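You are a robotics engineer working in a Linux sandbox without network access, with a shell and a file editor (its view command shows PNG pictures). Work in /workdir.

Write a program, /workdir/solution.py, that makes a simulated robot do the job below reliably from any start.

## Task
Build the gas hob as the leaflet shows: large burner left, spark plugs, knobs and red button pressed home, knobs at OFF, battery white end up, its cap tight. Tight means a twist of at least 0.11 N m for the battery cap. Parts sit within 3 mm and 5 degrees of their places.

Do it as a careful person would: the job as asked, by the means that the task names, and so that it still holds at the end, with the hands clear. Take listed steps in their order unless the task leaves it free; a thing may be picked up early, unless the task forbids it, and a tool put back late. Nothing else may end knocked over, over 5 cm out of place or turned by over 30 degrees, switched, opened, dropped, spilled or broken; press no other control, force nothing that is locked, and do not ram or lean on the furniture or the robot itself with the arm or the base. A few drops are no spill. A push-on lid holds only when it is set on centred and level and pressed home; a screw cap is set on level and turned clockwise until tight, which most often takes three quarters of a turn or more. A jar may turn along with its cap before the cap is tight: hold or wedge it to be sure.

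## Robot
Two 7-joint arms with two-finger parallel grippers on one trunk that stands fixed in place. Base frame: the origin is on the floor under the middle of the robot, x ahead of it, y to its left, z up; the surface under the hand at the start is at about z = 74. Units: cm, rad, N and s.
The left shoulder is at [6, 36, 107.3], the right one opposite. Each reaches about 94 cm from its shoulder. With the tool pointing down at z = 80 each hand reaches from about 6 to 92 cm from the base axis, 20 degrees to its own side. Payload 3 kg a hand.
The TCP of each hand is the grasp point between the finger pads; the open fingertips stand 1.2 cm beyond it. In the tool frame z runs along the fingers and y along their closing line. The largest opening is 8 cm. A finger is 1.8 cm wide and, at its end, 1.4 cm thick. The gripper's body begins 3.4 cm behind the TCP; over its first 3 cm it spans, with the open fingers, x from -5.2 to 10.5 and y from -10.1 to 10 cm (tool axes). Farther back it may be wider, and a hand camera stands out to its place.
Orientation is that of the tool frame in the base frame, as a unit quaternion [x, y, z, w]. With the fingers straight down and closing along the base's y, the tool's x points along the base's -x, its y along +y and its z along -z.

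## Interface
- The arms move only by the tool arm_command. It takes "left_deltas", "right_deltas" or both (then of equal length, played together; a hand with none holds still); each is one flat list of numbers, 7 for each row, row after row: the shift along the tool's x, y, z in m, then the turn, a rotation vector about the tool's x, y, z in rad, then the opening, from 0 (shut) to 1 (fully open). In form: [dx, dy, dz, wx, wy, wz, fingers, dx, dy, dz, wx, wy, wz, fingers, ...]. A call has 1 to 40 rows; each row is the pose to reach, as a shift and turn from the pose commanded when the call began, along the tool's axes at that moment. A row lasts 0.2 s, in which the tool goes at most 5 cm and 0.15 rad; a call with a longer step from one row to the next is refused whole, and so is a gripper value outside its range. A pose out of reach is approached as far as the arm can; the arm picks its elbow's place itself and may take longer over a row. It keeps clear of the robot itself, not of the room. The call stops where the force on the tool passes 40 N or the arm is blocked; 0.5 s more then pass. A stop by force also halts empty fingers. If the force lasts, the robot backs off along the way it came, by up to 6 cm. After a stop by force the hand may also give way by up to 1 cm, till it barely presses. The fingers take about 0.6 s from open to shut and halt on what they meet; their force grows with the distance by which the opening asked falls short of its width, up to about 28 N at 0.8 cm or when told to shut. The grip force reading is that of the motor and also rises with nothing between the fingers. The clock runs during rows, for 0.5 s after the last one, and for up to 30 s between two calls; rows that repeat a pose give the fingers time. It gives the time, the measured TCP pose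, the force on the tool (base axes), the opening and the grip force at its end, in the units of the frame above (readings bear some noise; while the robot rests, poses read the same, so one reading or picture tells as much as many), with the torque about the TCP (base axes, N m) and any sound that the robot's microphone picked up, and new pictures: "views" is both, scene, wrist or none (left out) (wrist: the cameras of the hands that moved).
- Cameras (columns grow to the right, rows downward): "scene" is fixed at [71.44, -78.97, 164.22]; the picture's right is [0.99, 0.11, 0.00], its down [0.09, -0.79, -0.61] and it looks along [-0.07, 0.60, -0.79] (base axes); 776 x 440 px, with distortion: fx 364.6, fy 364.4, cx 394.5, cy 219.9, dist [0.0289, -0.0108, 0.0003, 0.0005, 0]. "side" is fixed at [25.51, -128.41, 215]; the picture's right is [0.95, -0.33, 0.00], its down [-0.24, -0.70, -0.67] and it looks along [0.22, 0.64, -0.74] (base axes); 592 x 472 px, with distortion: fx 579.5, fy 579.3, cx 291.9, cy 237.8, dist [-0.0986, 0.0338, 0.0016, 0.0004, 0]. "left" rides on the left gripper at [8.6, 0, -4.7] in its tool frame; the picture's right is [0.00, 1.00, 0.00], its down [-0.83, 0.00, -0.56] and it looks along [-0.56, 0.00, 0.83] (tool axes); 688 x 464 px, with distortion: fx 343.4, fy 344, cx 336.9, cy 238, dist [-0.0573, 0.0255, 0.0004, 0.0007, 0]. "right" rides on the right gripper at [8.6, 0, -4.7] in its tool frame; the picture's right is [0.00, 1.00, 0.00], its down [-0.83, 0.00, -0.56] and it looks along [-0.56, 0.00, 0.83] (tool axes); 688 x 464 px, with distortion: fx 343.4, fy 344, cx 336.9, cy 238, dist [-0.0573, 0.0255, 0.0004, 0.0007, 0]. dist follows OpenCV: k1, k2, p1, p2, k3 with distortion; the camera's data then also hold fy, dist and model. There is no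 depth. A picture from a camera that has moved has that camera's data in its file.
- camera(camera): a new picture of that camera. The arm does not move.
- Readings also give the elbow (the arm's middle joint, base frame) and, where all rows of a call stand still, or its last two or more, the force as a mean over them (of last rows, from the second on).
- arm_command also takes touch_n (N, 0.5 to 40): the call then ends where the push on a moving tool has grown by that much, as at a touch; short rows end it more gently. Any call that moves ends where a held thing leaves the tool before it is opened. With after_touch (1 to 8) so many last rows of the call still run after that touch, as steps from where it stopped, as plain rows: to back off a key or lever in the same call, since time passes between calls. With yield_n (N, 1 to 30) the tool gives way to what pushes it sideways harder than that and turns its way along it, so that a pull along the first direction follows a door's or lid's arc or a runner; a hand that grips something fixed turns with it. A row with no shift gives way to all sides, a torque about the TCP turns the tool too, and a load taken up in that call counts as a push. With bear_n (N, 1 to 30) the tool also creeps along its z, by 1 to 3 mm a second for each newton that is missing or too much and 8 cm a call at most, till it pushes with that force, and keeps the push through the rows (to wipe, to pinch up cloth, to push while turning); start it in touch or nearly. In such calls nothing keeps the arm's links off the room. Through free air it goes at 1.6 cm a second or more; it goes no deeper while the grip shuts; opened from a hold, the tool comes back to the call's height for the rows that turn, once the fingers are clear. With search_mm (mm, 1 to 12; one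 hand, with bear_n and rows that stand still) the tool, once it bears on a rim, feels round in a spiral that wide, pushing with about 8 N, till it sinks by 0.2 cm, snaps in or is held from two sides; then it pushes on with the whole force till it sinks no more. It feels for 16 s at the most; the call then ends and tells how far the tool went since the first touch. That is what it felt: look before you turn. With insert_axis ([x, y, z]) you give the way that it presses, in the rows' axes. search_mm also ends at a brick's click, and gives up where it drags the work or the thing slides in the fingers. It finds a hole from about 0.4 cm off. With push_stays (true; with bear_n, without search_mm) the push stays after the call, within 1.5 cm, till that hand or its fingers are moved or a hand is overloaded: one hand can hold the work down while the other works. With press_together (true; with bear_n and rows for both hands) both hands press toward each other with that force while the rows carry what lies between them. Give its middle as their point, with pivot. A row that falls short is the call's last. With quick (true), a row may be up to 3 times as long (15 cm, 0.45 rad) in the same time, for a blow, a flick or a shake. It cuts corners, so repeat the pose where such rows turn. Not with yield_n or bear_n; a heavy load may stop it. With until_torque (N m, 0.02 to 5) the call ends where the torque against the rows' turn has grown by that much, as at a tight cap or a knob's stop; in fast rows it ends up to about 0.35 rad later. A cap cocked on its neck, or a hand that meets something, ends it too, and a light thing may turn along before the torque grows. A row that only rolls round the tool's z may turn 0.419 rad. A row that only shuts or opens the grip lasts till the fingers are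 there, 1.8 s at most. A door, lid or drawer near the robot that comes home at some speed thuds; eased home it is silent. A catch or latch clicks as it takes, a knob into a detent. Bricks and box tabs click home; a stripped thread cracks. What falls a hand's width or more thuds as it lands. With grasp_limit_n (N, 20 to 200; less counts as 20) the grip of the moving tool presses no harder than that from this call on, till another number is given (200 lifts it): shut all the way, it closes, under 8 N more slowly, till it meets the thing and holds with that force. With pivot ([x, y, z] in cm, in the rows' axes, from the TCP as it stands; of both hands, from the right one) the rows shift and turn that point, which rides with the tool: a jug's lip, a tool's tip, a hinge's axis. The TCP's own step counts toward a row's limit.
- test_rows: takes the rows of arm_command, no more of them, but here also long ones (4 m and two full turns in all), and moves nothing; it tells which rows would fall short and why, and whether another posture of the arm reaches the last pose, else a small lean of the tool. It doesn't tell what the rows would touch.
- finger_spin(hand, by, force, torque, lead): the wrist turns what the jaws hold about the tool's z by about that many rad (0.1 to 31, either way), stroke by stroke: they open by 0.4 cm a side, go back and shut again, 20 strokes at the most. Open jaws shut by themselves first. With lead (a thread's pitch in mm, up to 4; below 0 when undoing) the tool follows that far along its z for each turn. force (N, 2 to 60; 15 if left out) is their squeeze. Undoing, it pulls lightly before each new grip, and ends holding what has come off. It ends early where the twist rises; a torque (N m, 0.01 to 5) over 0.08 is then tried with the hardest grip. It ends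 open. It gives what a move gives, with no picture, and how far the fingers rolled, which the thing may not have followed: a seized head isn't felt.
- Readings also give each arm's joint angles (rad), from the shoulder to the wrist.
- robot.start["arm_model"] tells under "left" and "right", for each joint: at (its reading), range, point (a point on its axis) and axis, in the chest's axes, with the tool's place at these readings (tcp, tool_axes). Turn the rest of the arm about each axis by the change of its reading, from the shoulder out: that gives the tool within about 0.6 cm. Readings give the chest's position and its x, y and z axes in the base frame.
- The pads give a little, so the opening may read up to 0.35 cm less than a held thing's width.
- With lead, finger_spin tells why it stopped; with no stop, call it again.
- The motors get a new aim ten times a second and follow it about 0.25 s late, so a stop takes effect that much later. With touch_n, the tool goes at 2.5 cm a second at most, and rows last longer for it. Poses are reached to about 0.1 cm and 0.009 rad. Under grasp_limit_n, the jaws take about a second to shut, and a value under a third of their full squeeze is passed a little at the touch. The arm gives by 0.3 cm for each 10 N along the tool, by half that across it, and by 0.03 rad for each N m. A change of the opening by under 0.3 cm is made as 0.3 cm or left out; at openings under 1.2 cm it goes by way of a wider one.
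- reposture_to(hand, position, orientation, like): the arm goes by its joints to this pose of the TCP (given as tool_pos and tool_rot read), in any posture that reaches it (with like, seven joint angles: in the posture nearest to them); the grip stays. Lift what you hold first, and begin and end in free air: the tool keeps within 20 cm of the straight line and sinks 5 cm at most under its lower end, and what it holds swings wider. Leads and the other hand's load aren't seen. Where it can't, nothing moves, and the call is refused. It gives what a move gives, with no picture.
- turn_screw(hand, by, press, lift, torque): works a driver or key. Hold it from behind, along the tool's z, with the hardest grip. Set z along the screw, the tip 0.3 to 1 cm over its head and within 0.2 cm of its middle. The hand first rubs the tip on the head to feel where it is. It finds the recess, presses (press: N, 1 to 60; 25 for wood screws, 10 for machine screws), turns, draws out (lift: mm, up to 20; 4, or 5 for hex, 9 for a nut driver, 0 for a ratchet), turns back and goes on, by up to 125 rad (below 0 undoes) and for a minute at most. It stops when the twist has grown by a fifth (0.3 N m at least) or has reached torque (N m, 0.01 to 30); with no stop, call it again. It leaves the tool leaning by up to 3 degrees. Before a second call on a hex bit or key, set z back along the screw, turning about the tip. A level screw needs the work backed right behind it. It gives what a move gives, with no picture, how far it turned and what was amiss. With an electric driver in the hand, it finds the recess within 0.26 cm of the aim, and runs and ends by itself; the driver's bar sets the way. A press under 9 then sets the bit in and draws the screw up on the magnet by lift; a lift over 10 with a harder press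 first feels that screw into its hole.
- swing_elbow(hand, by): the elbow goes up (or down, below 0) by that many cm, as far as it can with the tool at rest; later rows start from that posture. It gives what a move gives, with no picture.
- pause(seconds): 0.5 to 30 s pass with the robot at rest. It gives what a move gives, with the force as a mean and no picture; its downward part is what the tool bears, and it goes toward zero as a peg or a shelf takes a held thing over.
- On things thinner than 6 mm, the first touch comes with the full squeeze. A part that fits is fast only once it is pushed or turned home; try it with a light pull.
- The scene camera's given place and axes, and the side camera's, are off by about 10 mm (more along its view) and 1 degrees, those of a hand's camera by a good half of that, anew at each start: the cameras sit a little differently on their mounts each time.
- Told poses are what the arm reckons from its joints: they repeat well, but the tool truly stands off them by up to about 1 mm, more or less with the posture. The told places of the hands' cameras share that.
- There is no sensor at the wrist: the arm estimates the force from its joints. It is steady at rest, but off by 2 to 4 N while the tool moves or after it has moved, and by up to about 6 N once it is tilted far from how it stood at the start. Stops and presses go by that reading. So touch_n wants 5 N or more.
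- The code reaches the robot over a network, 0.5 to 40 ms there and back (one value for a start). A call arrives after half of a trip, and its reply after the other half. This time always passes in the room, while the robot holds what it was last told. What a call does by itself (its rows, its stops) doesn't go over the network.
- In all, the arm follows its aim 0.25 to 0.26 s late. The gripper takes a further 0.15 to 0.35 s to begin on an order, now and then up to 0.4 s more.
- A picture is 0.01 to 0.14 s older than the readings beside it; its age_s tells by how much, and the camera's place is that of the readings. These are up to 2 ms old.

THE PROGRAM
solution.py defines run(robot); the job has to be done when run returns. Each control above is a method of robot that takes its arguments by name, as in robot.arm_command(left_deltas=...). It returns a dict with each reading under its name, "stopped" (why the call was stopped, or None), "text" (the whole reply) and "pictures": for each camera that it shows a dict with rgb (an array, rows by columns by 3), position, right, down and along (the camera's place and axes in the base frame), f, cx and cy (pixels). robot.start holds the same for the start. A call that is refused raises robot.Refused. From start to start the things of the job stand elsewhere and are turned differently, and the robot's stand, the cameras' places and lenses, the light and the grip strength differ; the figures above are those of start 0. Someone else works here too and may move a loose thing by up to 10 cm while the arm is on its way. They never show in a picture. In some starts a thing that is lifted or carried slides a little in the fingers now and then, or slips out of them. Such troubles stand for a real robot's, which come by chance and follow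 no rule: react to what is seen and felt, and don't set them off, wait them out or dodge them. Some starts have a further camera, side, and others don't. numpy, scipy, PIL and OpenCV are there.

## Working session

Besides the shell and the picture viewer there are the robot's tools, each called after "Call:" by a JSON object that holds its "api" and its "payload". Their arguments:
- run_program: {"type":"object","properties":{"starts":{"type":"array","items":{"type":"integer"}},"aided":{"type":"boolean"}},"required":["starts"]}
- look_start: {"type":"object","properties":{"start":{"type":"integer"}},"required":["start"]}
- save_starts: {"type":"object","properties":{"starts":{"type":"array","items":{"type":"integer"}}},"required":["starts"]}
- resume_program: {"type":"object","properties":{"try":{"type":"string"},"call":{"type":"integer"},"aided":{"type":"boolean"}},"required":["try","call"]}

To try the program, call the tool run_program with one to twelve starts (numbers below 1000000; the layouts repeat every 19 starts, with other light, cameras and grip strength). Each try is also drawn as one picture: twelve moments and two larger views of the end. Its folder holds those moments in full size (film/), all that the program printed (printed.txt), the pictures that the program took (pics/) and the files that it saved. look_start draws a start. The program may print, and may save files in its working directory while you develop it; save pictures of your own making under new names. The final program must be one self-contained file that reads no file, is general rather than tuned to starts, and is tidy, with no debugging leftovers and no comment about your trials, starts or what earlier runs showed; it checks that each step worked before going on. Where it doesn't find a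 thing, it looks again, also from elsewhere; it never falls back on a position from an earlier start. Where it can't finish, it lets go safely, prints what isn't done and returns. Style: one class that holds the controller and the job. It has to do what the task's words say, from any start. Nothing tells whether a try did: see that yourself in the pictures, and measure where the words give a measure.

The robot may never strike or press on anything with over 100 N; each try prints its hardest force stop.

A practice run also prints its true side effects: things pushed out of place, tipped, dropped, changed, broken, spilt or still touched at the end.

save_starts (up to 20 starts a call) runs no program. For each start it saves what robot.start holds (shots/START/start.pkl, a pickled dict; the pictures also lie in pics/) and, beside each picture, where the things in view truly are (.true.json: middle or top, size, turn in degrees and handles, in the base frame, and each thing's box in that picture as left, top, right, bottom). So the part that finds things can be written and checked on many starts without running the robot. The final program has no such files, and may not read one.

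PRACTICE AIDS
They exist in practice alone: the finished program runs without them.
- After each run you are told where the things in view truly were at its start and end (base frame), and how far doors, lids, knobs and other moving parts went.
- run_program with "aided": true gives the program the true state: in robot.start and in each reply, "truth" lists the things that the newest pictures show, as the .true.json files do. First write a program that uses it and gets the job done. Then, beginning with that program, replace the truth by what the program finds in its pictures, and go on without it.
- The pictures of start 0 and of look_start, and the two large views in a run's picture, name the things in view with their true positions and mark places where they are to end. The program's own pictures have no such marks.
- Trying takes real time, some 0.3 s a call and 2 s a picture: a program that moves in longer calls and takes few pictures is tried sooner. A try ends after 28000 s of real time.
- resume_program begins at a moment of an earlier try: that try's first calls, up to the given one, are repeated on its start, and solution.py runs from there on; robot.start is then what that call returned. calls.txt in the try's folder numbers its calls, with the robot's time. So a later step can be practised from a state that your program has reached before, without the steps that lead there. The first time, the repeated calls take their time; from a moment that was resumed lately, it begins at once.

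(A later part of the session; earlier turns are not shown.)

```bash
cd /workdir && cat src/e_plan.py
```

```text
# ---------------------------------------------------------------- reach and room

def skin(shape, spacing=0.16):
    """Points all over a shape's surface."""
    points = []
    for at, profile in shape.lathes:
        for a, b in zip(profile, np.roll(profile, -1, axis=0)):
            for r, z in np.linspace(a, b, int(np.linalg.norm(b - a) / spacing) + 2):
                angles = np.linspace(0, 2 * np.pi, int(2 * np.pi * r / spacing) + 2)
                points.append(np.c_[at[0] + r * np.cos(angles), at[1] + r * np.sin(angles), z + 0 * angles])
    for into, (low, high) in shape.boxes:
        ticks = [np.linspace(a, b, int((b - a) / spacing) + 2) for a, b in zip(low, high)]
        for axis in range(3):
            faces = np.meshgrid(*[t[[0, -1]] if k == axis else t for k, t in enumerate(ticks)])
            points.append(moved(inverse(into), np.stack(faces, axis=-1).reshape(-1, 3)))
    return np.vstack(points)


def block_skin(blocks, spacing):
    return skin(union(*[box(low, high, bare=True) for low, high in blocks]), spacing)


SKINS = {name: skin(sort.shape) for name, sort in KINDS.items()}
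HOB_SKIN = skin(WHOLE_HOB)
BODY_SKIN = np.vstack([block_skin(BODY_BLOCKS[:4], 0.55), block_skin(BODY_BLOCKS[4:], 1.2)])
WRIST_SKIN = skin(lathe([(0, -7), (4, -6), (7, -1)]), 1.0)


@functools.lru_cache(500)
def finger_skin(*openings):
    return block_skin([block for opening in openings for block in finger_blocks(opening)], 0.45)


OPEN_HAND_SKIN = np.vstack([BODY_SKIN, finger_skin(FULL_OPENING)])
MARGINS = 0.25, 0.5, 1.0


def headroom(heights, pose, points):
    """The least height of the points above the height map."""
    points = moved(pose, points)
    return float((points[:, 2] - heights[cell_of(points)]).min())


def stance(hand, pose):
    """Position, yaw, tilt and roll of the tool, the yaw counted within the wrist's range."""
    axes, middle = pose @ DOWN, bearing(hand, pose) - HANDS[hand] * 45 * DEG
    yaw = middle + wrap(np.arctan2(axes[1, 0], axes[0, 0]) - middle)
    return np.r_[pose[:3, 3], yaw, np.arcsin(np.clip(axes[2, 0], -1, 1)), np.arctan2(axes[2, 1], axes[2, 2])]


def other_hand(hand):
    return "left" if hand == "right" else "right"


def rest_pose(hand):
    return shift(35, 41 * HANDS[hand], 113) @ aim()


def shoulder(hand):
    return np.array([6.0, 36.0 * HANDS[hand], 107.3])


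def bearing(hand, pose):
    x, y, _ = moved(pose, [0, 0, -20.7]) - shoulder(hand)
    return np.arctan2(y, x)


def wrist_of(hand, pose):
    way = bearing(hand, pose)
    outward = np.array([np.cos(way), np.sin(way), 0])
    return moved(pose, [0, 0, -20.7]) - 8.8 * unit(outward - (outward @ pose[:3, 2]) * pose[:3, 2])


def strain(hand, pose):
    """The cost of holding the tool at a pose; infinite where the arm cannot."""
    way, wrist = bearing(hand, pose), wrist_of(hand, pose)
    stretch = np.linalg.norm(wrist - shoulder(hand))
    rolled = stance(hand, pose)[3] - way
    if not 26 < stretch < 70 or abs(rolled + HANDS[hand] * 45 * DEG) > 150 * DEG:
        return np.inf
    if np.hypot(*(wrist - rest_pose(other_hand(hand))[:3, 3])[:2]) < 23:
        return np.inf
    return 0.25 * rolled ** 2 + 0.1 * max(stretch - 64, 30 - stretch, 0) + 0.003 * stretch


def route(hand, poses, pace):
    """Tool poses along the straight stretches through the given ones, at most pace apart."""
    stances = [stance(hand, pose) for pose in poses]
    steps = []
    for a, b in zip(stances[:-1], stances[1:]):
        count = int(max(np.linalg.norm(b[:3] - a[:3]) / pace, (abs(b[3] - a[3]) + np.hypot(*(b - a)[4:])) / 0.14)) + 1
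        steps += [shift(*s[:3]) @ aim(*s[3:]) for s in np.linspace(a, b, count + 1)[1:]]
    return steps


def between(hand, start, goal, share, offset):
    """A tool pose part of the way from start to goal, set off by the offset."""
    middle = (1 - share) * stance(hand, start) + share * stance(hand, goal)
    return shift(*middle[:3] + offset) @ aim(*middle[3:])


def least_height(hand, pose, heights, points):
    """The height of the tool at which the points on it, or the wrist, would touch the height map."""
    wrist = shift(*wrist_of(hand, pose))
    return pose[2, 3] - min(headroom(heights, pose, points), headroom(heights, wrist, WRIST_SKIN))


def high_way(hand, start, goal, heights, points):
    """The corners of a way that leads up and across to above the goal."""
    ways = []
    for back in (0, 8, 16):
        corners = [start, between(hand, start, goal, 0.5, [-back, 0, 0]), goal]
        safe = max(least_height(hand, pose, heights, points) for pose in route(hand, corners, 1.5)) + 1.5
        corners = [shift(z=max(safe - pose[2, 3], 0)) @ pose for pose in corners]
        ways.append((-safe - back / 4 - 15 * (strain(hand, corners[1]) == np.inf), corners))
    return best_of(ways)[1]


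def looking(point, distance, yaw, tilt):
    """The tool pose from which its camera sees the point in the middle of the picture."""
    camera = aim(yaw, tilt) @ MOUNT
    return shift(*(np.asarray(point) - distance * camera[:3, 2] - camera[:3, 3])) @ aim(yaw, tilt)


# ---------------------------------------------------------------- ways to hold the parts

AROUND = range(0, 360, 15)
LAST_RESORT = 12


def grips(tip, width, yaws=(0,), x=0.0, play=1.1, tilts=(0, 10, -10, 20, -20, 30, -30, -40), rough=False, back=0.0):
    """Holds with the fingertips at the height tip of the part.

    A play below 0 spreads the fingers inside the part; a rough hold is too loose to fit it with; back sets the
    fingers off the part's middle, to the side toward which the hand leans.
    """
    found = []
    for yaw, tilt in itertools.product(np.multiply(yaws, DEG), np.multiply(tilts, DEG)):
        height = tip + 0.5 * np.cos(tilt) + 0.9 * abs(np.sin(tilt))
        pose = flat(x, 0, height, yaw) @ shift(-np.sign(tilt) * back) @ aim(0, tilt) @ shift(z=-0.7)
        cost = LAST_RESORT * (back > 0) + 1.5 * rough + 2 * abs(tilt) + 6 * tilt ** 2
        found.append(Record(pose=pose, width=width, ready=width + play, grip=0.0 if play > 0 else FULL_OPENING,
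                            cost=cost, rough=rough, fixed=False))
    return found


def round_grips(tip, width, **options):
    """Holds on a round part, with some that lean far over to take it from beside a wall."""
    leaning = dict(options, tilts=(-48, -42, -36, -28, -20, -12, 12, 20, 26), rough=True, back=0.6)
    return grips(tip, width, **options) + grips(tip, width, **leaning)


HOLDS = {
    "spark plug": round_grips(2.0, 0.7, play=1.3),
    "drip bowl": grips(0.32, 7.1, AROUND, play=-1.6, tilts=(0, 8, -8, 16, -16)),
    "large burner base": round_grips(0.7, 5.3),
    "small burner base": round_grips(0.7, 4.15),
    "large flame ring": round_grips(0.15, 5.5),
    "small flame ring": round_grips(0.15, 4.3),
    "large burner cap": round_grips(0.13, 5.75),
    "small burner cap": round_grips(0.13, 4.55),
    "pan support": grips(4.35, 0.6, (0, 180), x=2.95, play=1.2),
    "bezel": round_grips(0.12, 4.05),
    "knob": grips(1.0, 1.3, (0, 180), play=1.2) + round_grips(0.15, 3.4, yaws=AROUND, rough=True),
    "battery": round_grips(3.9, 1.4, play=1.4),
    "battery cap": round_grips(0.8, 2.95, tilts=(0, 10, -10)) + grips(0.8, 2.95, tilts=(20, -20, -30), rough=True),
    "red button": round_grips(0.15, 2.05),
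}
WAISTS = {"spark plug": (2.2, 1.4, 0.6), "battery": (4.45, 3.0, 1.4), "knob": (0.55,), "bezel": (0.45,),
          "large burner base": (1.45,), "large flame ring": (0.55,), "large burner cap": (0.7,), "battery cap": (0.9,),
          "small burner base": (1.45,), "small flame ring": (0.55,), "small burner cap": (0.7,), "red button": (0.55,)}


def grabs(name, pose):
    """Holds from above on a fallen part; they are rough unless the fingers close across its axis at its first waist."""
    points, found = moved(pose, SKINS[name]), []
    for k, height in enumerate(WAISTS.get(name, ()) if lean(pose) > 8 * DEG else ()):
        waist = moved(pose, [0, 0, height])
        depth = np.clip(waist[2] - points[:, 2].min() - 0.07, 0.25, 0.75)
        for yaw in np.arctan2(pose[1, 2], pose[0, 2]) + np.arange(0, 360, 15) * DEG:
            for tilt in np.array([-49, -46, -42, -38, -28, -15, 0, 10, 20, 25]) * DEG:
                inset = max(depth * abs(np.sin(tilt)), 0.9 - 1.2 * abs(tilt))
                beyond = (depth - inset * abs(np.sin(tilt))) / np.cos(tilt)
                tool = shift(*waist) @ aim(yaw, tilt) @ shift(np.sign(tilt) * (inset - 0.9), 0, beyond - FINGERTIP)
                x, y, _ = np.abs(moved(inverse(tool), points)).T
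                askew, width = abs(tool[:3, 1] @ pose[:3, 2]), round(2 * y[x < 1.3].max(), 1)
                if width < FULL_OPENING - 1 and (askew < 0.02 or abs(tilt) < 30 * DEG):
                    cost = 2 + 2 * abs(tilt) + 4 * askew + 0.4 * abs(height - KINDS[name].height / 2)
                    found.append(Record(pose=inverse(pose) @ tool, width=width, ready=width + 1.0, grip=0.0, fixed=True,
                                        cost=cost, rough=askew > 0.02 or k > 0 or name == "knob"))
    return found


def shoves(name, pose, way):
    """Holds in name only, with the shut fingers just behind a part that is to be pushed along the way."""
    points, middle, found = moved(pose, SKINS[name]), middle_of(name, pose), []
    for yaw, tilt in itertools.product(range(0, 360, 15), (0, 15, -15, -30)):
        attitude = aim(np.arctan2(way[1], way[0]) + yaw * DEG, tilt * DEG)
        fingers = moved(attitude, finger_skin(0.0))
        z = points[:, 2].min() + 0.15 - fingers[:, 2].min()
        back = (fingers[fingers[:, 2] + z < points[:, 2].max()] @ way).max() - ((points - middle) @ way).min() + 0.2
        found.append(Record(pose=inverse(pose) @ shift(*(middle - back * way)[:2], z) @ attitude, width=0.0, ready=0.0,
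                            cost=abs(tilt) * DEG + 3 * abs(np.sin(2 * yaw * DEG))))
    return sorted(found, key=lambda hold: hold.cost)


def let_downs(name, hold):
    """Each (cost, pose about the origin) in which a hold can let a part go over a level surface.

    A slender part has to be stood up exactly or else laid down. A squat one tips upright by itself from half way
    over, a flat one from nearly on its edge; one that is upside down is let fall a little to get that far.
    """
    sort, found = KINDS[name], []
    thin = sort.height < 0.55 * sort.radius
    for tilt in [np.arctan2(-hold.pose[2, 0], -hold.pose[2, 2]), *np.arange(-80, 51, 5) * DEG]:
        attitude = aim(0, tilt) @ inverse(hold.pose)
        x, y, _ = middle_of(name, attitude)
        attitude = shift(-x, -y, -moved(attitude, SKINS[name])[:, 2].min()) @ attitude
        lift, tipped = max(0.25 - moved(attitude @ hold.pose, BODY_SKIN)[:, 2].min(), 0), lean(attitude)
        if sort.slender:
            cost, lift = (2 * lift + 30 * tipped if tipped < 3 * DEG else 14 + 30 * abs(tipped - np.pi / 2)), 0
        elif tipped < (77 if thin else 48) * DEG:
            cost = 5 * tipped
        else:
            cost = 8 + 10 * abs(tipped - (77 if thin else 90) * DEG)
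        if abs(tilt) < (54 if sort.slender else 81) * DEG and lift < (3.3 if tipped > 1 else 0.5):
            found.append((cost + lift + abs(tilt), shift(z=lift) @ attitude))
    return sorted(found, key=lambda entry: entry[0])


def settled(name, pose):
    """The measured pose, put right where the thing plainly rests on the table or on the hob's plate."""
    if KINDS[name].tumble == 90 * DEG and pose[2, 2] < 0:
        pose = pose @ shift(z=KINDS[name].height) @ turn(y=np.pi)
    lowest = moved(pose, SKINS[name])[:, 2].min()
    for level in (TABLE, TABLE + PLATE):
        if lean(pose) < 5 * DEG and abs(pose[2, 3] - level) < 0.2:
            return flat(*middle_of(name, pose)[:2], level, heading(pose))
        if lean(pose) > 60 * DEG and abs(lowest - level) < 0.3:
            return shift(z=level - lowest) @ pose
    return pose


def step(name, x, y, z, above, way="set"):
    """A part, its seat in the hob's frame, how far above the seat it is free of the hob, and how it goes on."""
    return Record(name=name, seat=shift(x, y, z), above=above, way=way)


SIZES = (("large", BURNER), ("small", -BURNER))
STEPS = [*[step("spark plug", SOCKET, y, 0.1, 0.8, "press") for _, y in SIZES],
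         *[step("drip bowl", 0, y, 0, 3.5) for _, y in SIZES],
         *[step(f"{size} burner base", 0, y, 0.2, 1.7) for size, y in SIZES],
         *[step(f"{size} flame ring", 0, y, 2.1, 0.6) for size, y in SIZES],
         *[step(f"{size} burner cap", 0, y, 2.7, 0.6) for size, y in SIZES],
         *[step("pan support", 0, y, 0, 1.5) for _, y in SIZES],
         *[step("bezel", SPINDLE, y, 0, 2.2) for _, y in SIZES],
         *[step("knob", SPINDLE, y, 0.9, 1.4, "press") for _, y in SIZES],
         step("battery", SPINDLE, 0, -3.8, 4.4, "drop"),
         step("battery cap", SPINDLE, 0, 0, 1.3, "screw"),
         step("red button", SPINDLE, 0, 1.82, 0.7, "press")]
LEFT_TO_GO = {"set": 0, "press": 0, "drop": 0.9, "screw": 0.44}


def variants(name, pose):
    """The poses in which a thing looks the same as in this one."""
    return [pose @ turn(z=yaw) for yaw in np.arange(0, 2 * np.pi - 0.01, KINDS[name].period or 15 * DEG)]


def misplacement(name, error):
    """How much of the allowed error a part uses up, given its pose counted from its seat."""
    turned = abs(wrap(heading(error), KINDS[name].period)) if KINDS[name].period else 0
    return max(np.hypot(*error[:2, 3]) / 0.28, error[2, 3] / 0.3, max(lean(error), turned) / (4.5 * DEG))


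def variant_near(name, pose, other):
    return min(variants(name, pose), key=lambda variant: angle_between(variant, other))
```

```bash
cd /workdir && sed -n 1,470p src/f_job.py
```

```text
# ---------------------------------------------------------------- the job

class HobBuilder:
    def __init__(self, robot):
        self.robot, self.reading = robot, robot.start
        self.openings = dict.fromkeys(HANDS, FULL_OPENING)
        self.mounts = dict.fromkeys(HANDS, np.eye(4))
        self.shades = {}
        self.hob = None
        self.upset = False
        self.things = []
        self.held = None
        self.leads = {}
        self.tried = []
        self.doubts = []
        self.snapped = False
        self.bare = np.zeros(CELLS, bool)
        self.blocked = np.zeros(CELLS, np.uint8)
        self.beyond = np.zeros(CELLS, np.uint8)

    # ------------------------------------------------------------ moving

    def tool(self, hand):
        pose = shift(*self.reading[f"{hand}_tool_pos"])
        pose[:3, :3] = Rotation.from_quat(self.reading[f"{hand}_tool_rot"]).as_matrix()
        return pose

    def call(self, control, **arguments):
        """Use one of the robot's controls and notice what happened meanwhile. True if it ran to its end."""
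        try:
            self.reading = getattr(self.robot, control)(**arguments)
        except self.robot.Refused as refusal:
            raise Setback(f"a move was refused: {refusal}") from None
        held, text = self.held, self.reading["text"]
        self.snapped |= "snap" in text
        if held and ("left the tool" in text or not 0.2 < self.reading[f"{held.hand}_opening"] < FULL_OPENING - 0.2):
            self.held, self.leads[held.name] = None, middle_of(held.name, self.tool(held.hand) @ held.pose)
            raise Setback(f"the {held.name} slipped out of the fingers")
        return not self.reading["stopped"]

    def command(self, hand, poses, **options):
        """One call through the given tool poses; None keeps the pose."""
        back, rows = inverse(self.tool(hand)), []
        for pose in poses:
            change = np.eye(4) if pose is None else back @ pose
            rows += [*change[:3, 3] / 100, *rotvec(change), self.openings[hand] / FULL_OPENING]
        return self.call("arm_command", **{f"{hand}_deltas": [float(value) for value in rows]}, **options)

    def move(self, hand, *poses, pace=4.5, **options):
        steps = route(hand, [self.tool(hand), *poses], pace)
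        while len(steps) > 30:
            if not self.command(hand, steps[:30], **{k: v for k, v in options.items() if k != "views"}):
                return False
            steps = route(hand, [self.tool(hand), steps[30]], pace) + steps[31:]
        return self.command(hand, steps + steps[-1:] * ("views" in options), **options)

    def settle(self, hand, pose):
        """Make up for what the arm falls short of a pose."""
        for _ in range(2):
            error = (self.tool(hand) - pose)[:3, 3]
            if np.linalg.norm(error) > 1.5 or angle_between(self.tool(hand), pose) > 5 * DEG:
                self.tried.append(pose)
                raise Setback(f"the {hand} arm does not reach its aim")
            if np.hypot(*error[:2]) > 0.06 or abs(error[2]) > 0.08:
                self.command(hand, [shift(*0.3 * error) @ pose])

    def descend(self, hand, pose):
        """Go gently down to a pose; False if the hand keeps meeting something."""
        return any(self.move(hand, pose, pace=0.5, touch_n=10) or (self.tool(hand) - pose)[2, 3] < 0.15
                   for _ in range(3))

    def bear(self, hand, *forces, **options):
        """Push straight down with each force in turn, making up for the arm's outward give; ends at a snap."""
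        start = self.tool(hand)
        outward = unit((start[:3, 3] - shoulder(hand)) * [1, 1, 0])
        for force in forces:
            here, more = self.tool(hand), force - max(self.reading[f"{hand}_ft_force"][2], 0)
            goal = shift(*(start - here)[:3, 3] * [1, 1, 0] - 0.012 * more * outward) @ here
            down = [float(value) for value in -here[2, :3]]
            self.command(hand, [None if options else goal] * 5, bear_n=force, insert_axis=down, **options)
            self.note("bear", force, (self.tool(hand) - start)[:3, 3].round(2), self.reading[f"{hand}_ft_force"])
            if self.snapped:
                break

    def ease(self, hand):
        """Take the push off the tool."""
        push = self.reading[f"{hand}_ft_force"][2]
        if push > 4:
            self.command(hand, [shift(z=0.03 * (push - 2)) @ self.tool(hand)])

    def set_opening(self, hand, opening):
        self.openings[hand] = float(np.clip(opening, 0, FULL_OPENING))
        if not self.command(hand, [None] * 2):
            self.command(hand, [None] * 2)

    def height_map(self, margin, without=(), hollow=None):
        """The top of everything known, widened by margin; hollow is a (pose, radius) to leave out."""
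        heights = (TABLE + self.blocked).astype(np.float32)
        skins = [moved(thing.pose, SKINS[thing.name]) for thing in self.others(*without)]
        points = np.vstack(skins + [moved(self.hob, HOB_SKIN)])
        if hollow:
            points = points[np.linalg.norm(points[:, :2] - hollow[0][:2, 3], axis=1) > hollow[1]]
        np.maximum.at(heights, cell_of(points), points[:, 2].astype(np.float32))
        return grown(heights, margin / CELL)

    def travel(self, hand, goal, **options):
        """Take one hand to the goal while the other keeps out of the way."""
        self.park(other_hand(hand))
        if not self.held:
            self.raise_elbow(hand)
        self.cross(hand, goal, **options)

    def park(self, hand):
        if np.linalg.norm((self.tool(hand) - rest_pose(hand))[:3, 3]) > 3:
            self.cross(hand, rest_pose(hand))
        self.raise_elbow(hand)

    def raise_elbow(self, hand):
        """Keep the elbow from sagging sideways, where it could meet the room or the trunk."""
        way, (x, y, _) = bearing(hand, self.tool(hand)), self.reading[f"{hand}_elbow"] - shoulder(hand)
        if abs(y * np.cos(way) - x * np.sin(way)) > 10:
            self.call("swing_elbow", hand=hand, by=15)
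            self.note("elbow", hand, y * np.cos(way) - x * np.sin(way), self.reading[f"{hand}_elbow"])

    def cross(self, hand, goal, **options):
        """Go to the goal, clear of everything known."""
        start, heights = self.tool(hand), self.height_map(1.5)
        points = np.vstack([BODY_SKIN, finger_skin(round(self.reading[f"{hand}_opening"], 1), self.openings[hand])])
        if self.held and self.held.hand == hand:
            poses, pace = self.low_way(start, goal, heights, points), 3.0
        else:
            poses, pace = high_way(hand, start, goal, heights, points), 4.5
        if not self.move(hand, *poses, goal, pace=pace, **options):
            raise Setback(f"the {hand} arm was stopped on its way: {self.reading['stopped']}")

    def low_way(self, start, goal, heights, points):
        """Tool poses that carry the held part low, and over bare table rather than over things or near an edge."""
        held, ways = self.held, []
        points = np.vstack([points, moved(held.pose, SKINS[held.name][::3])])
        hazards = 0.2 + 0.3 * (grown(heights, 6) > TABLE + 0.5) + 3 * grown(self.beyond, 16)
        if sum(map(self.missing, KINDS)) > 1:
            heights = np.maximum(heights, TABLE + 5.5)
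        sideways = turn(z=np.pi / 2)[:3, :3] @ unit((goal - start)[:3, 3] * [1, 1, 0])
        for share, aside in [(0.5, 0), *itertools.product((0.15, 0.5, 0.85), (-14, -9, -4, 4, 9, 14))]:
            corner = between(held.hand, start, goal, share, aside * sideways)
            poses = [start] + route(held.hand, [start, corner, goal], 2)
            levels = [least_height(held.hand, pose, heights, points) + 1 for pose in poses]
            levels = grey_closing(maximum_filter1d(levels, 3), 5)
            levels[[0, -1]] = np.maximum(levels[[0, -1]], [start[2, 3], goal[2, 3]])
            poses = [shift(z=level - pose[2, 3]) @ pose for level, pose in zip(levels, poses)]
            middles = np.array([middle_of(held.name, pose @ held.pose) for pose in poses])
            cost = (hazards[cell_of(middles)] + 0.05 * (middles[:, 2] - TABLE)).sum()
            cost += 0.15 * np.abs(np.diff(levels)).sum()
            ways.append((-cost - 3 * sum(strain(held.hand, pose) == np.inf for pose in poses), poses))
        return best_of(ways)[1]

    # ------------------------------------------------------------ seeing

    def view(self, hand):
        """The hand camera's picture of the last reply."""
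        view = make_view(self.reading["pictures"][hand])
        view.hand, view.tool, view.opening = hand, self.tool(hand), self.reading[f"{hand}_opening"]
        view.pose = view.told @ self.mounts[hand]
        view.screens = [(finger_screen(view.opening + k), view.tool) for k in ([0] if hand in self.shades else [-2, 2])]
        view.clear = clear_pixels(view)
        if hand in self.shades:
            known = cell_points(TABLE)[::6, ::6][self.bare[::6, ::6]]
            known = known[np.linalg.norm(known - view.pose[:3, 3], axis=1) < 45]
            view.tints = tints_of(view, table_shade(view, known, self.hob, self.shades[hand]))
        return view

    def look(self, hand, pose):
        self.travel(hand, pose, views="wrist")
        return self.view(hand)

    def look_at(self, hand, point, distance, yaw, tilt):
        """Look at a point or, where the arm cannot, at the nearest one that it can."""
        heights = self.height_map(2)
        self.openings[hand] = FULL_OPENING
        for dx, dy in sorted(itertools.product(range(-30, 31, 3), repeat=2), key=lambda d: np.hypot(*d)):
            pose = looking(np.add(point, [dx, dy, 0]), distance, yaw, tilt)
            if strain(hand, pose) < np.inf and headroom(heights, pose, OPEN_HAND_SKIN) > 1:
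                return self.look(hand, pose)
        raise Setback("there is no place to look from")

    def look_again(self, view, point, distance=17):
        """A picture of a point from another side."""
        hand, heights, sight = view.hand, self.height_map(2), unit(view.pose[:3, 3] - point)
        options = [(-np.inf, None)]
        for yaw, tilt, more in itertools.product(range(0, 360, 30), (5, -5, -15), (0, 6)):
            pose = looking(point, distance + more, yaw * DEG, tilt * DEG)
            eye = (pose @ MOUNT)[:3, 3]
            if headroom(heights, pose, OPEN_HAND_SKIN) > 1:
                screened = hidden(HOB_BODY, moved(inverse(self.hob), [point]), moved(inverse(self.hob), eye))[0]
                spread = min(np.linalg.norm(unit(eye - point) - sight), 0.6)
                options.append((10 * spread - 4 * screened - more / 4 - strain(hand, pose), pose))
        pose = best_of(options)[1]
        if pose is None:
            return self.look_at(hand, point, distance, -HANDS[hand] * 70 * DEG, 0)
        self.openings[hand] = FULL_OPENING
        return self.look(hand, pose)

    def others(self, *things):
        return [other for other in self.things if not any(other is thing for thing in things)]

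    def loose(self, name):
        return [thing for thing in self.things if thing.name == name and not thing.fitted]

    def missing(self, name):
        return KINDS[name].count - sum(thing.name == name for thing in self.things)

    def screens(self, *without):
        """What may stand in the way of a view, as (shape, pose) pairs."""
        return [(WHOLE_HOB, self.hob)] + [(KINDS[thing.name].shape, thing.pose) for thing in self.others(*without)]

    def locate_hob(self):
        """Find the hob from high above."""
        for hand, x in (("right", 54), ("left", 48), ("right", 62)):
            raised = {side: shift(z=max(112 - self.tool(side)[2, 3], 0)) @ self.tool(side) for side in HANDS}
            self.move(other_hand(hand), raised[other_hand(hand)], rest_pose(other_hand(hand)))
            self.move(hand, raised[hand], shift(x, 5 * HANDS[hand], 114) @ aim(0, -10 * DEG), views="wrist")
            guess = flat(x + 14, 0, TABLE + PLATE)
            score, pose = find_hob(self.view(hand), guess, 24, np.arange(-24, 25, 2) * DEG, (-2, 0, 2))
            if score > 0.55:
                self.hob = flat(*pose[:2, 3], TABLE + PLATE, heading(pose))
                return
        raise Setback("the hob was not found")

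    def follow_hob(self):
        """Look at the hob from above; True if it has been shifted, and with it all that is fitted."""
        hand = self.held.hand if self.held else min(HANDS, key=lambda hand: apart(self.tool(hand), self.hob))
        above = looking(self.hob[:3, 3], 30, 0, -10 * DEG)
        self.move(hand, shift(z=max(above[2, 3] - 4 - self.tool(hand)[2, 3], 0)) @ self.tool(hand), pace=3)
        self.park(other_hand(hand))
        self.move(hand, above, pace=3, views="wrist")
        view, fitted = self.view(hand), [thing for thing in self.things if thing.fitted]
        shape = union(HOB, *[placed(KINDS[thing.name].shape, inverse(self.hob) @ thing.pose) for thing in fitted])
        score, pose = find_hob(view, self.hob, 12, np.arange(-30, 31, 2) * DEG, (0,), shape)
        self.note("follow", score, (pose - self.hob)[:3, 3].round(2), (heading(pose) - heading(self.hob)) / DEG)
        pose, self.upset = flat(*pose[:2, 3], TABLE + PLATE, heading(pose)), False
        if score < 0.45 or apart(pose, self.hob) < 0.2 and angle_between(pose, self.hob) < 0.8 * DEG:
            return False
        for thing in fitted:
            thing.pose = pose @ inverse(self.hob) @ thing.pose
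        self.hob = pose
        return True

    def calibrate(self, hand):
        """Learn how the hand's camera sits on its mount from views of the hob."""
        side, views = HANDS[hand], []
        for x, y, distance, yaw, tilt in ((-3, 4, 28, 0, -10), (-3, 5, 24, -60, -10), (-6, 4, 19, 0, 20),
                                          (-6, 5, 19, 30, -30), (-6, 5, 19, 85, 15), (-4, 4, 24, 150, -10)):
            views.append(self.look_at(hand, moved(self.hob, [x, side * y, 0]), distance, -side * yaw * DEG, tilt * DEG))
        self.mounts[hand], self.hob = calibration(views, self.hob)
        around = moved(self.hob, [(x, y, -PLATE) for x in range(-24, 16) for y in range(-40, 41)])
        self.shades[hand] = table_shade(views[0], around, self.hob, np.zeros(3))

    def survey_views(self, hand, yaw=0.0):
        side, (x, y) = HANDS[hand], self.hob[:2, 3]
        return [self.look_at(hand, (x + dx, y + side * dy, TABLE), 36, -side * yaw, -20 * DEG)
                for dx, dy in ((-22, 10), (-16, 38), (6, 42))]

    def map_table(self, views):
        """Learn where the table is bare, where it ends and where something tall stands."""
        for view in views:
            self.bare |= bare_cells(view, TABLE)
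        self.beyond = cv2.morphologyEx((~self.bare).astype(np.uint8), cv2.MORPH_OPEN, np.ones((53, 53)))
        near = np.abs(moved(inverse(self.hob), cell_points(TABLE))[..., :2] + [1.5, 0]) < [18, 23]
        self.beyond[near.all(axis=-1)] = 0
        aside = np.abs(cell_points(TABLE)[..., 1] - self.hob[1, 3]) > 60
        self.blocked = (self.beyond * np.where(aside, 70, 28)).astype(np.uint8)
        self.blocked[:np.nonzero(self.bare.sum(axis=1) > 100)[0].min() + 8] = 0

    def get_bearings(self):
        """Find the hob, calibrate both hand cameras and list what lies on the table."""
        self.shades, self.mounts, views = {}, dict.fromkeys(HANDS, np.eye(4)), []
        self.locate_hob()
        for hand in ("right", "left"):
            self.calibrate(hand)
            views += self.survey_views(hand)
        self.map_table(views)
        found = []
        for view in views:
            sure = [(name, pose) for score, name, pose in distinct(found) if score > 0.87]
            found += self.sightings(view, sure, [name for name in KINDS if name != "spark plug"])[0]
        self.things = [Record(name=name, pose=pose, fitted=False) for _, name, pose in distinct(found)]
        self.things += [Record(name="spark plug", pose=block.pose @ hole, fitted=False)
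                        for block in self.loose("block") for hole in BLOCK_HOLES]

    def sightings(self, view, known, names):
        """Things on the table that the picture shows beside the known (name, pose) pairs."""
        pixels = np.stack(np.meshgrid(*map(np.arange, view.clear.shape[::-1])), axis=-1)
        on_table = grown(self.beyond, 2)[cell_of(at_height(view, pixels, TABLE))].reshape(view.clear.shape) == 0
        explained = silhouette(view, WHOLE_HOB, self.hob)
        for name, pose in known:
            explained |= silhouette(view, KINDS[name].shape, pose)
        mask = on_table & (view.tints != TINTS["table"]) & (view.clear > 0) & (grown(explained, 4) == 0)
        return things_in(view, mask, [(HOB_BODY, self.hob)], names)

    def forget(self, thing, doubted=False):
        """Strike a thing off the list, so that it is looked for anew; a doubted place then needs more evidence."""
        self.things, self.leads[thing.name] = self.others(thing), middle_of(thing.name, thing.pose)
        self.doubts += [thing] * doubted

    def take_stock(self, view, sought):
        """Bring the list of loose things in line with a picture from above; the patches that may be the sought one."""
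        seen = []
        for thing in [thing for thing in self.things if not thing.fitted and thing.pose[2, 3] == TABLE]:
            others = self.screens(thing)
            near = np.linalg.norm((thing.pose - view.pose)[:3, 3]) < 48
            if near and in_sight(view, KINDS[thing.name].shape, thing.pose, others) > 0.7:
                pose = slide_fit(view, thing.name, thing.pose, others)
                score = likeness(view, thing.name, pose, others)
                self.note("stock", thing.name, score)
                if score > 0.45:
                    thing.pose = pose
                    seen.append(thing)
                else:
                    self.forget(thing)
        found, patches = self.sightings(view, [(thing.name, thing.pose) for thing in self.things], KINDS)
        for score, name, pose in distinct(found):
            self.note("sighted", name, score, pose[:3, 3].round(1))
            if score > (0.7 if self.missing(name) else 0.85) and name != sought:
                twins = [thing for thing in self.others(*seen)
                         if thing.name == name and not thing.fitted and apart(thing.pose, pose) < 13]
                if twins and not self.missing(name):
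                    self.forget(twins[0])
                if self.missing(name):
                    self.things.append(Record(name=name, pose=pose, fitted=False))
                    patches = [patch for patch in patches if np.hypot(*(patch.centre - pose[:3, 3])[:2]) > 1.5]
        for pose in [block.pose @ hole for block in self.loose("block") for hole in BLOCK_HOLES]:
            taken = any(apart(plug.pose, pose) < 1 for plug in self.loose("spark plug"))
            if self.missing("spark plug") and not taken and likeness(view, "spark plug", pose, self.screens()) > 0.55:
                self.things.append(Record(name="spark plug", pose=pose, fitted=False))
        return [patch for patch in patches if sought in patch.names]

    def credit(self, views, name, pose, heights):
        """How much speaks for a thing lying at that pose; it is there if this is over 0."""
        sort, others, points = KINDS[name], self.screens(), moved(pose, SKINS[name])
        middle, on_hob = middle_of(name, pose), moved(inverse(self.hob), points)
        in_hob = (np.abs(on_hob - [-1.55, 0, -4]) < [10.4, 17.4, 3.6]).all(axis=1)
        sunk = points[:, 2].min() < TABLE - 0.4 or (in_hob & (np.hypot(on_hob[:, 0] - SPINDLE, on_hob[:, 1]) > 1)).any()
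        gap = (points[:, 2] - heights[cell_of(points)]).min()
        if sunk or gap > 0.5 or min(in_sight(view, sort.shape, pose, others) for view in views) < 0.25:
            return -np.inf
        shown, stray, count = np.sum([support_of(view, name, pose, others) for view in views], axis=0)
        score = np.mean([likeness(view, name, pose, others) for view in views])
        doubts = sum(apart(thing.pose, pose) < 0.6 and alike(name, thing.pose, pose, 0.4) for thing in self.doubts)
        value = shown - 0.15 * min(stray, 1.2 * count) - count * (0.08 + 2 * max(0.65 - score, 0))
        value -= 8 + 5 * doubts + 60 * max(gap - 0.1, 0)
        self.scores.append((round(score, 2), round(value), middle.round(1), round(lean(pose) / DEG), round(shown), round(stray), round(count)))  # DEV
        return value

    def examine(self, name, centre, radius):
        """Search about a place from two sides for a thing that may lie anyhow; True if it is there."""
        sort, heights, others = KINDS[name], self.height_map(0.25), self.screens()
        near = heights[np.linalg.norm(cell_points(0)[..., :2] - centre[:2], axis=-1) < radius]
        low, high = np.minimum(np.percentile(near, [5, 85]), TABLE + PLATE + 4)
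        centre = np.r_[centre[:2], np.clip(heights[cell_of(centre)], low, high) + 0.8]
        distance = 15 + radius + sort.radius
        hand = "left" if centre[1] > 0 else "right"
        first = self.look_at(hand, centre, distance, -HANDS[hand] * 30 * DEG, -25 * DEG)
        views = [first, self.look_again(first, centre, distance)]
        count = int((high - low + 1) * max(sort.radius, sort.height / 2) / 14) + 1
        levels = low + sort.height / 3 + (np.arange(count) + 0.5) * (high - low + 1) / count
        for view in views:
            note_edges(view, self.hob, others)
        self.scores = []  # DEV
        fits, finalists = [], [self.hob @ step.seat for step in STEPS if step.name == name]
        for pair in (views, views[::-1]):
            for guess in fallen_guesses(pair[0], name, centre, radius, levels):
                pose = fit_in_space(pair, name, guess, others)
                fits.append((self.credit(views, name, pose, heights + 0.4), pose))
        for _, pose in sorted(fits, key=lambda entry: -entry[0]):
            novel = not any(apart(pose, other) < 1 and alike(name, pose, other, 0.5) for other in finalists)
            if novel and len(finalists) < 6:
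                finalists.append(shaken(views, name, pose, others))
        self.scores = []  # DEV
        credit, pose = best_of([(self.credit(views, name, pose, heights), pose) for pose in finalists])
        self.note("examined", name, centre.round(1), radius, credit, *[("|%.2f" % s[0], *s[1:]) for s in sorted(self.scores, key=lambda s: -s[1])[:1] + [s for s in sorted(self.scores, key=lambda s: -s[1]) if abs(s[3] - lean(pose) / DEG) > 15 or np.linalg.norm(s[2] - middle_of(name, pose)) > 0.5][:1]])
        if radius > 3 and -15 < credit < 25:
            return self.examine(name, middle_of(name, pose), 1.5)
        if credit > 0:
            self.things.append(Record(name=name, pose=settled(name, pose), fitted=False))
            self.show(views[0], name, pose, others)
            self.show(views[1], name, pose, others)
        return credit > 0

    def hiding_places(self, name, lead):
        """Lists of (centre, radius) where a lost thing may be; each list comes from a new look."""
        def strays(view, most):
            patches = sorted(self.take_stock(view, name), key=lambda patch: np.hypot(*(patch.centre - lead)[:2]))
            return [(patch.centre, max(patch.extent - KINDS[name].radius / 2, 1) + 1) for patch in patches[:most]]

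        hand = "left" if lead[1] > 0 else "right"
        yield strays(self.look_at(hand, (*lead[:2], TABLE), 32, 0, -20 * DEG), 2) + [(lead, 7)]
        yield strays(self.look_at(hand, (*lead[:2], TABLE), 36, -HANDS[hand] * 80 * DEG, -15 * DEG), 2)
        for yaw in (0, 60 * DEG):
            for side in (hand, other_hand(hand)):
                for view in self.survey_views(side, yaw):
                    yield strays(view, 2)
            yield [(moved(self.hob, [x, y, 0]), 8) for x in (-7, 4) for y in (-12, 0, 12)] * (yaw == 0)

    def find(self, name, looks=None):
        """Look for a lost thing where it was last known, then all over the table and the hob; True if found."""
        wanted, examined = self.missing(name), []
        for places in itertools.islice(self.hiding_places(name, self.leads.pop(name, self.hob[:3, 3])), looks):
            if self.missing(name) < wanted:
                return True
            for centre, radius in places:
                if not any(np.hypot(*(centre - other)[:2]) + radius < its + 1 for other, its in examined):
                    examined.append((centre, radius))
                    if self.examine(name, centre, radius):
                        return True
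        return False

    def find_lost(self, needed):
        """Find what was lost sight of, and spare no effort for the part that is needed now."""
        if self.missing(needed) and (needed in self.leads or not self.loose(needed)):
            if not self.find(needed) and not self.loose(needed):
                raise Setback(f"the {needed} was not found")
        for name in list(self.leads):
            if self.missing(name):
                self.find(name, looks=1)
        self.leads = {}

    def close_look(self, view, thing):
        """Measure a loose thing in a picture from near by; False if it is not there."""
        others, shape = self.screens(thing), KINDS[thing.name].shape
        blocks = [block for block in self.loose("block") if thing.name == "spark plug" and lean(thing.pose) < 0.1
                  and min(apart(thing.pose, block.pose @ hole) for hole in BLOCK_HOLES) < 0.6]
        if blocks:
            plugs = [(plug, inverse(blocks[0].pose) @ plug.pose) for plug in self.loose("spark plug")
                     if apart(plug.pose, blocks[0].pose) < 4.2 and lean(plug.pose) < 0.1]
            if not self.close_look(view, blocks[0]):
                for lost in [plug for plug, _ in plugs] + blocks:
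                    self.forget(lost)
                return False
            for plug, hole in plugs:
                plug.pose = blocks[0].pose @ hole
            others = self.screens(thing)
            pose = fit_pose([view], shape, thing.pose, (0.05, 0.05, 0, 0, 0, 0), others, (3, 2, 1.5))
        else:
            yaws = np.arange(-9, 10, 3) * DEG if shows_turn(thing.name, thing.pose) else [0]
            trials = [(shape, spun(thing.pose, yaw)) for yaw in yaws]
            starts = [thing.pose, best_of(scan(view, middle_of(thing.name, thing.pose), 1.0, trials, 1.0))[1]]
            poses = [slide_fit(view, thing.name, start, others) for start in starts]
            pose = max(poses, key=lambda pose: likeness(view, thing.name, pose, others))
        score = agreement(view, shape, pose, others, 1.5)[0]
        self.note("close look", score, (pose - thing.pose)[:3, 3].round(2), angle_between(pose, thing.pose) / DEG)
        self.show(view, thing.name, pose, others)
        if score > 0.58:
            thing.pose = pose
        return score > 0.58

    def track_held(self, view):
        """Measure how the part lies in the fingers."""
        held, shape = self.held, KINDS[self.held.name].shape

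        def fitted(start, spread, reaches):
            x = solve(lambda x: [(view, view.pose, shape, view.tool @ twist(x) @ start, ())],
                      np.zeros(6), spread, reaches)
            return agreement(view, shape, view.tool @ twist(x) @ start, tolerance=1.5)[0], twist(x) @ start

        score, pose = fitted(held.pose, (0.1, 0.03, 0.03, 0.01, 0.05, 0.03), WIDE)
        if score < 0.8:
            bar = score + 0.06
            plumb, found = altered(view, pose=DOWN @ inverse(view.tool) @ view.pose), []
            for z in np.arange(-0.3, 1.0, 0.15):
                poses = [DOWN @ shift(z=z + 0.7) @ turn(y=pitch * DEG) @ shift(z=-0.7) @ held.pose
```

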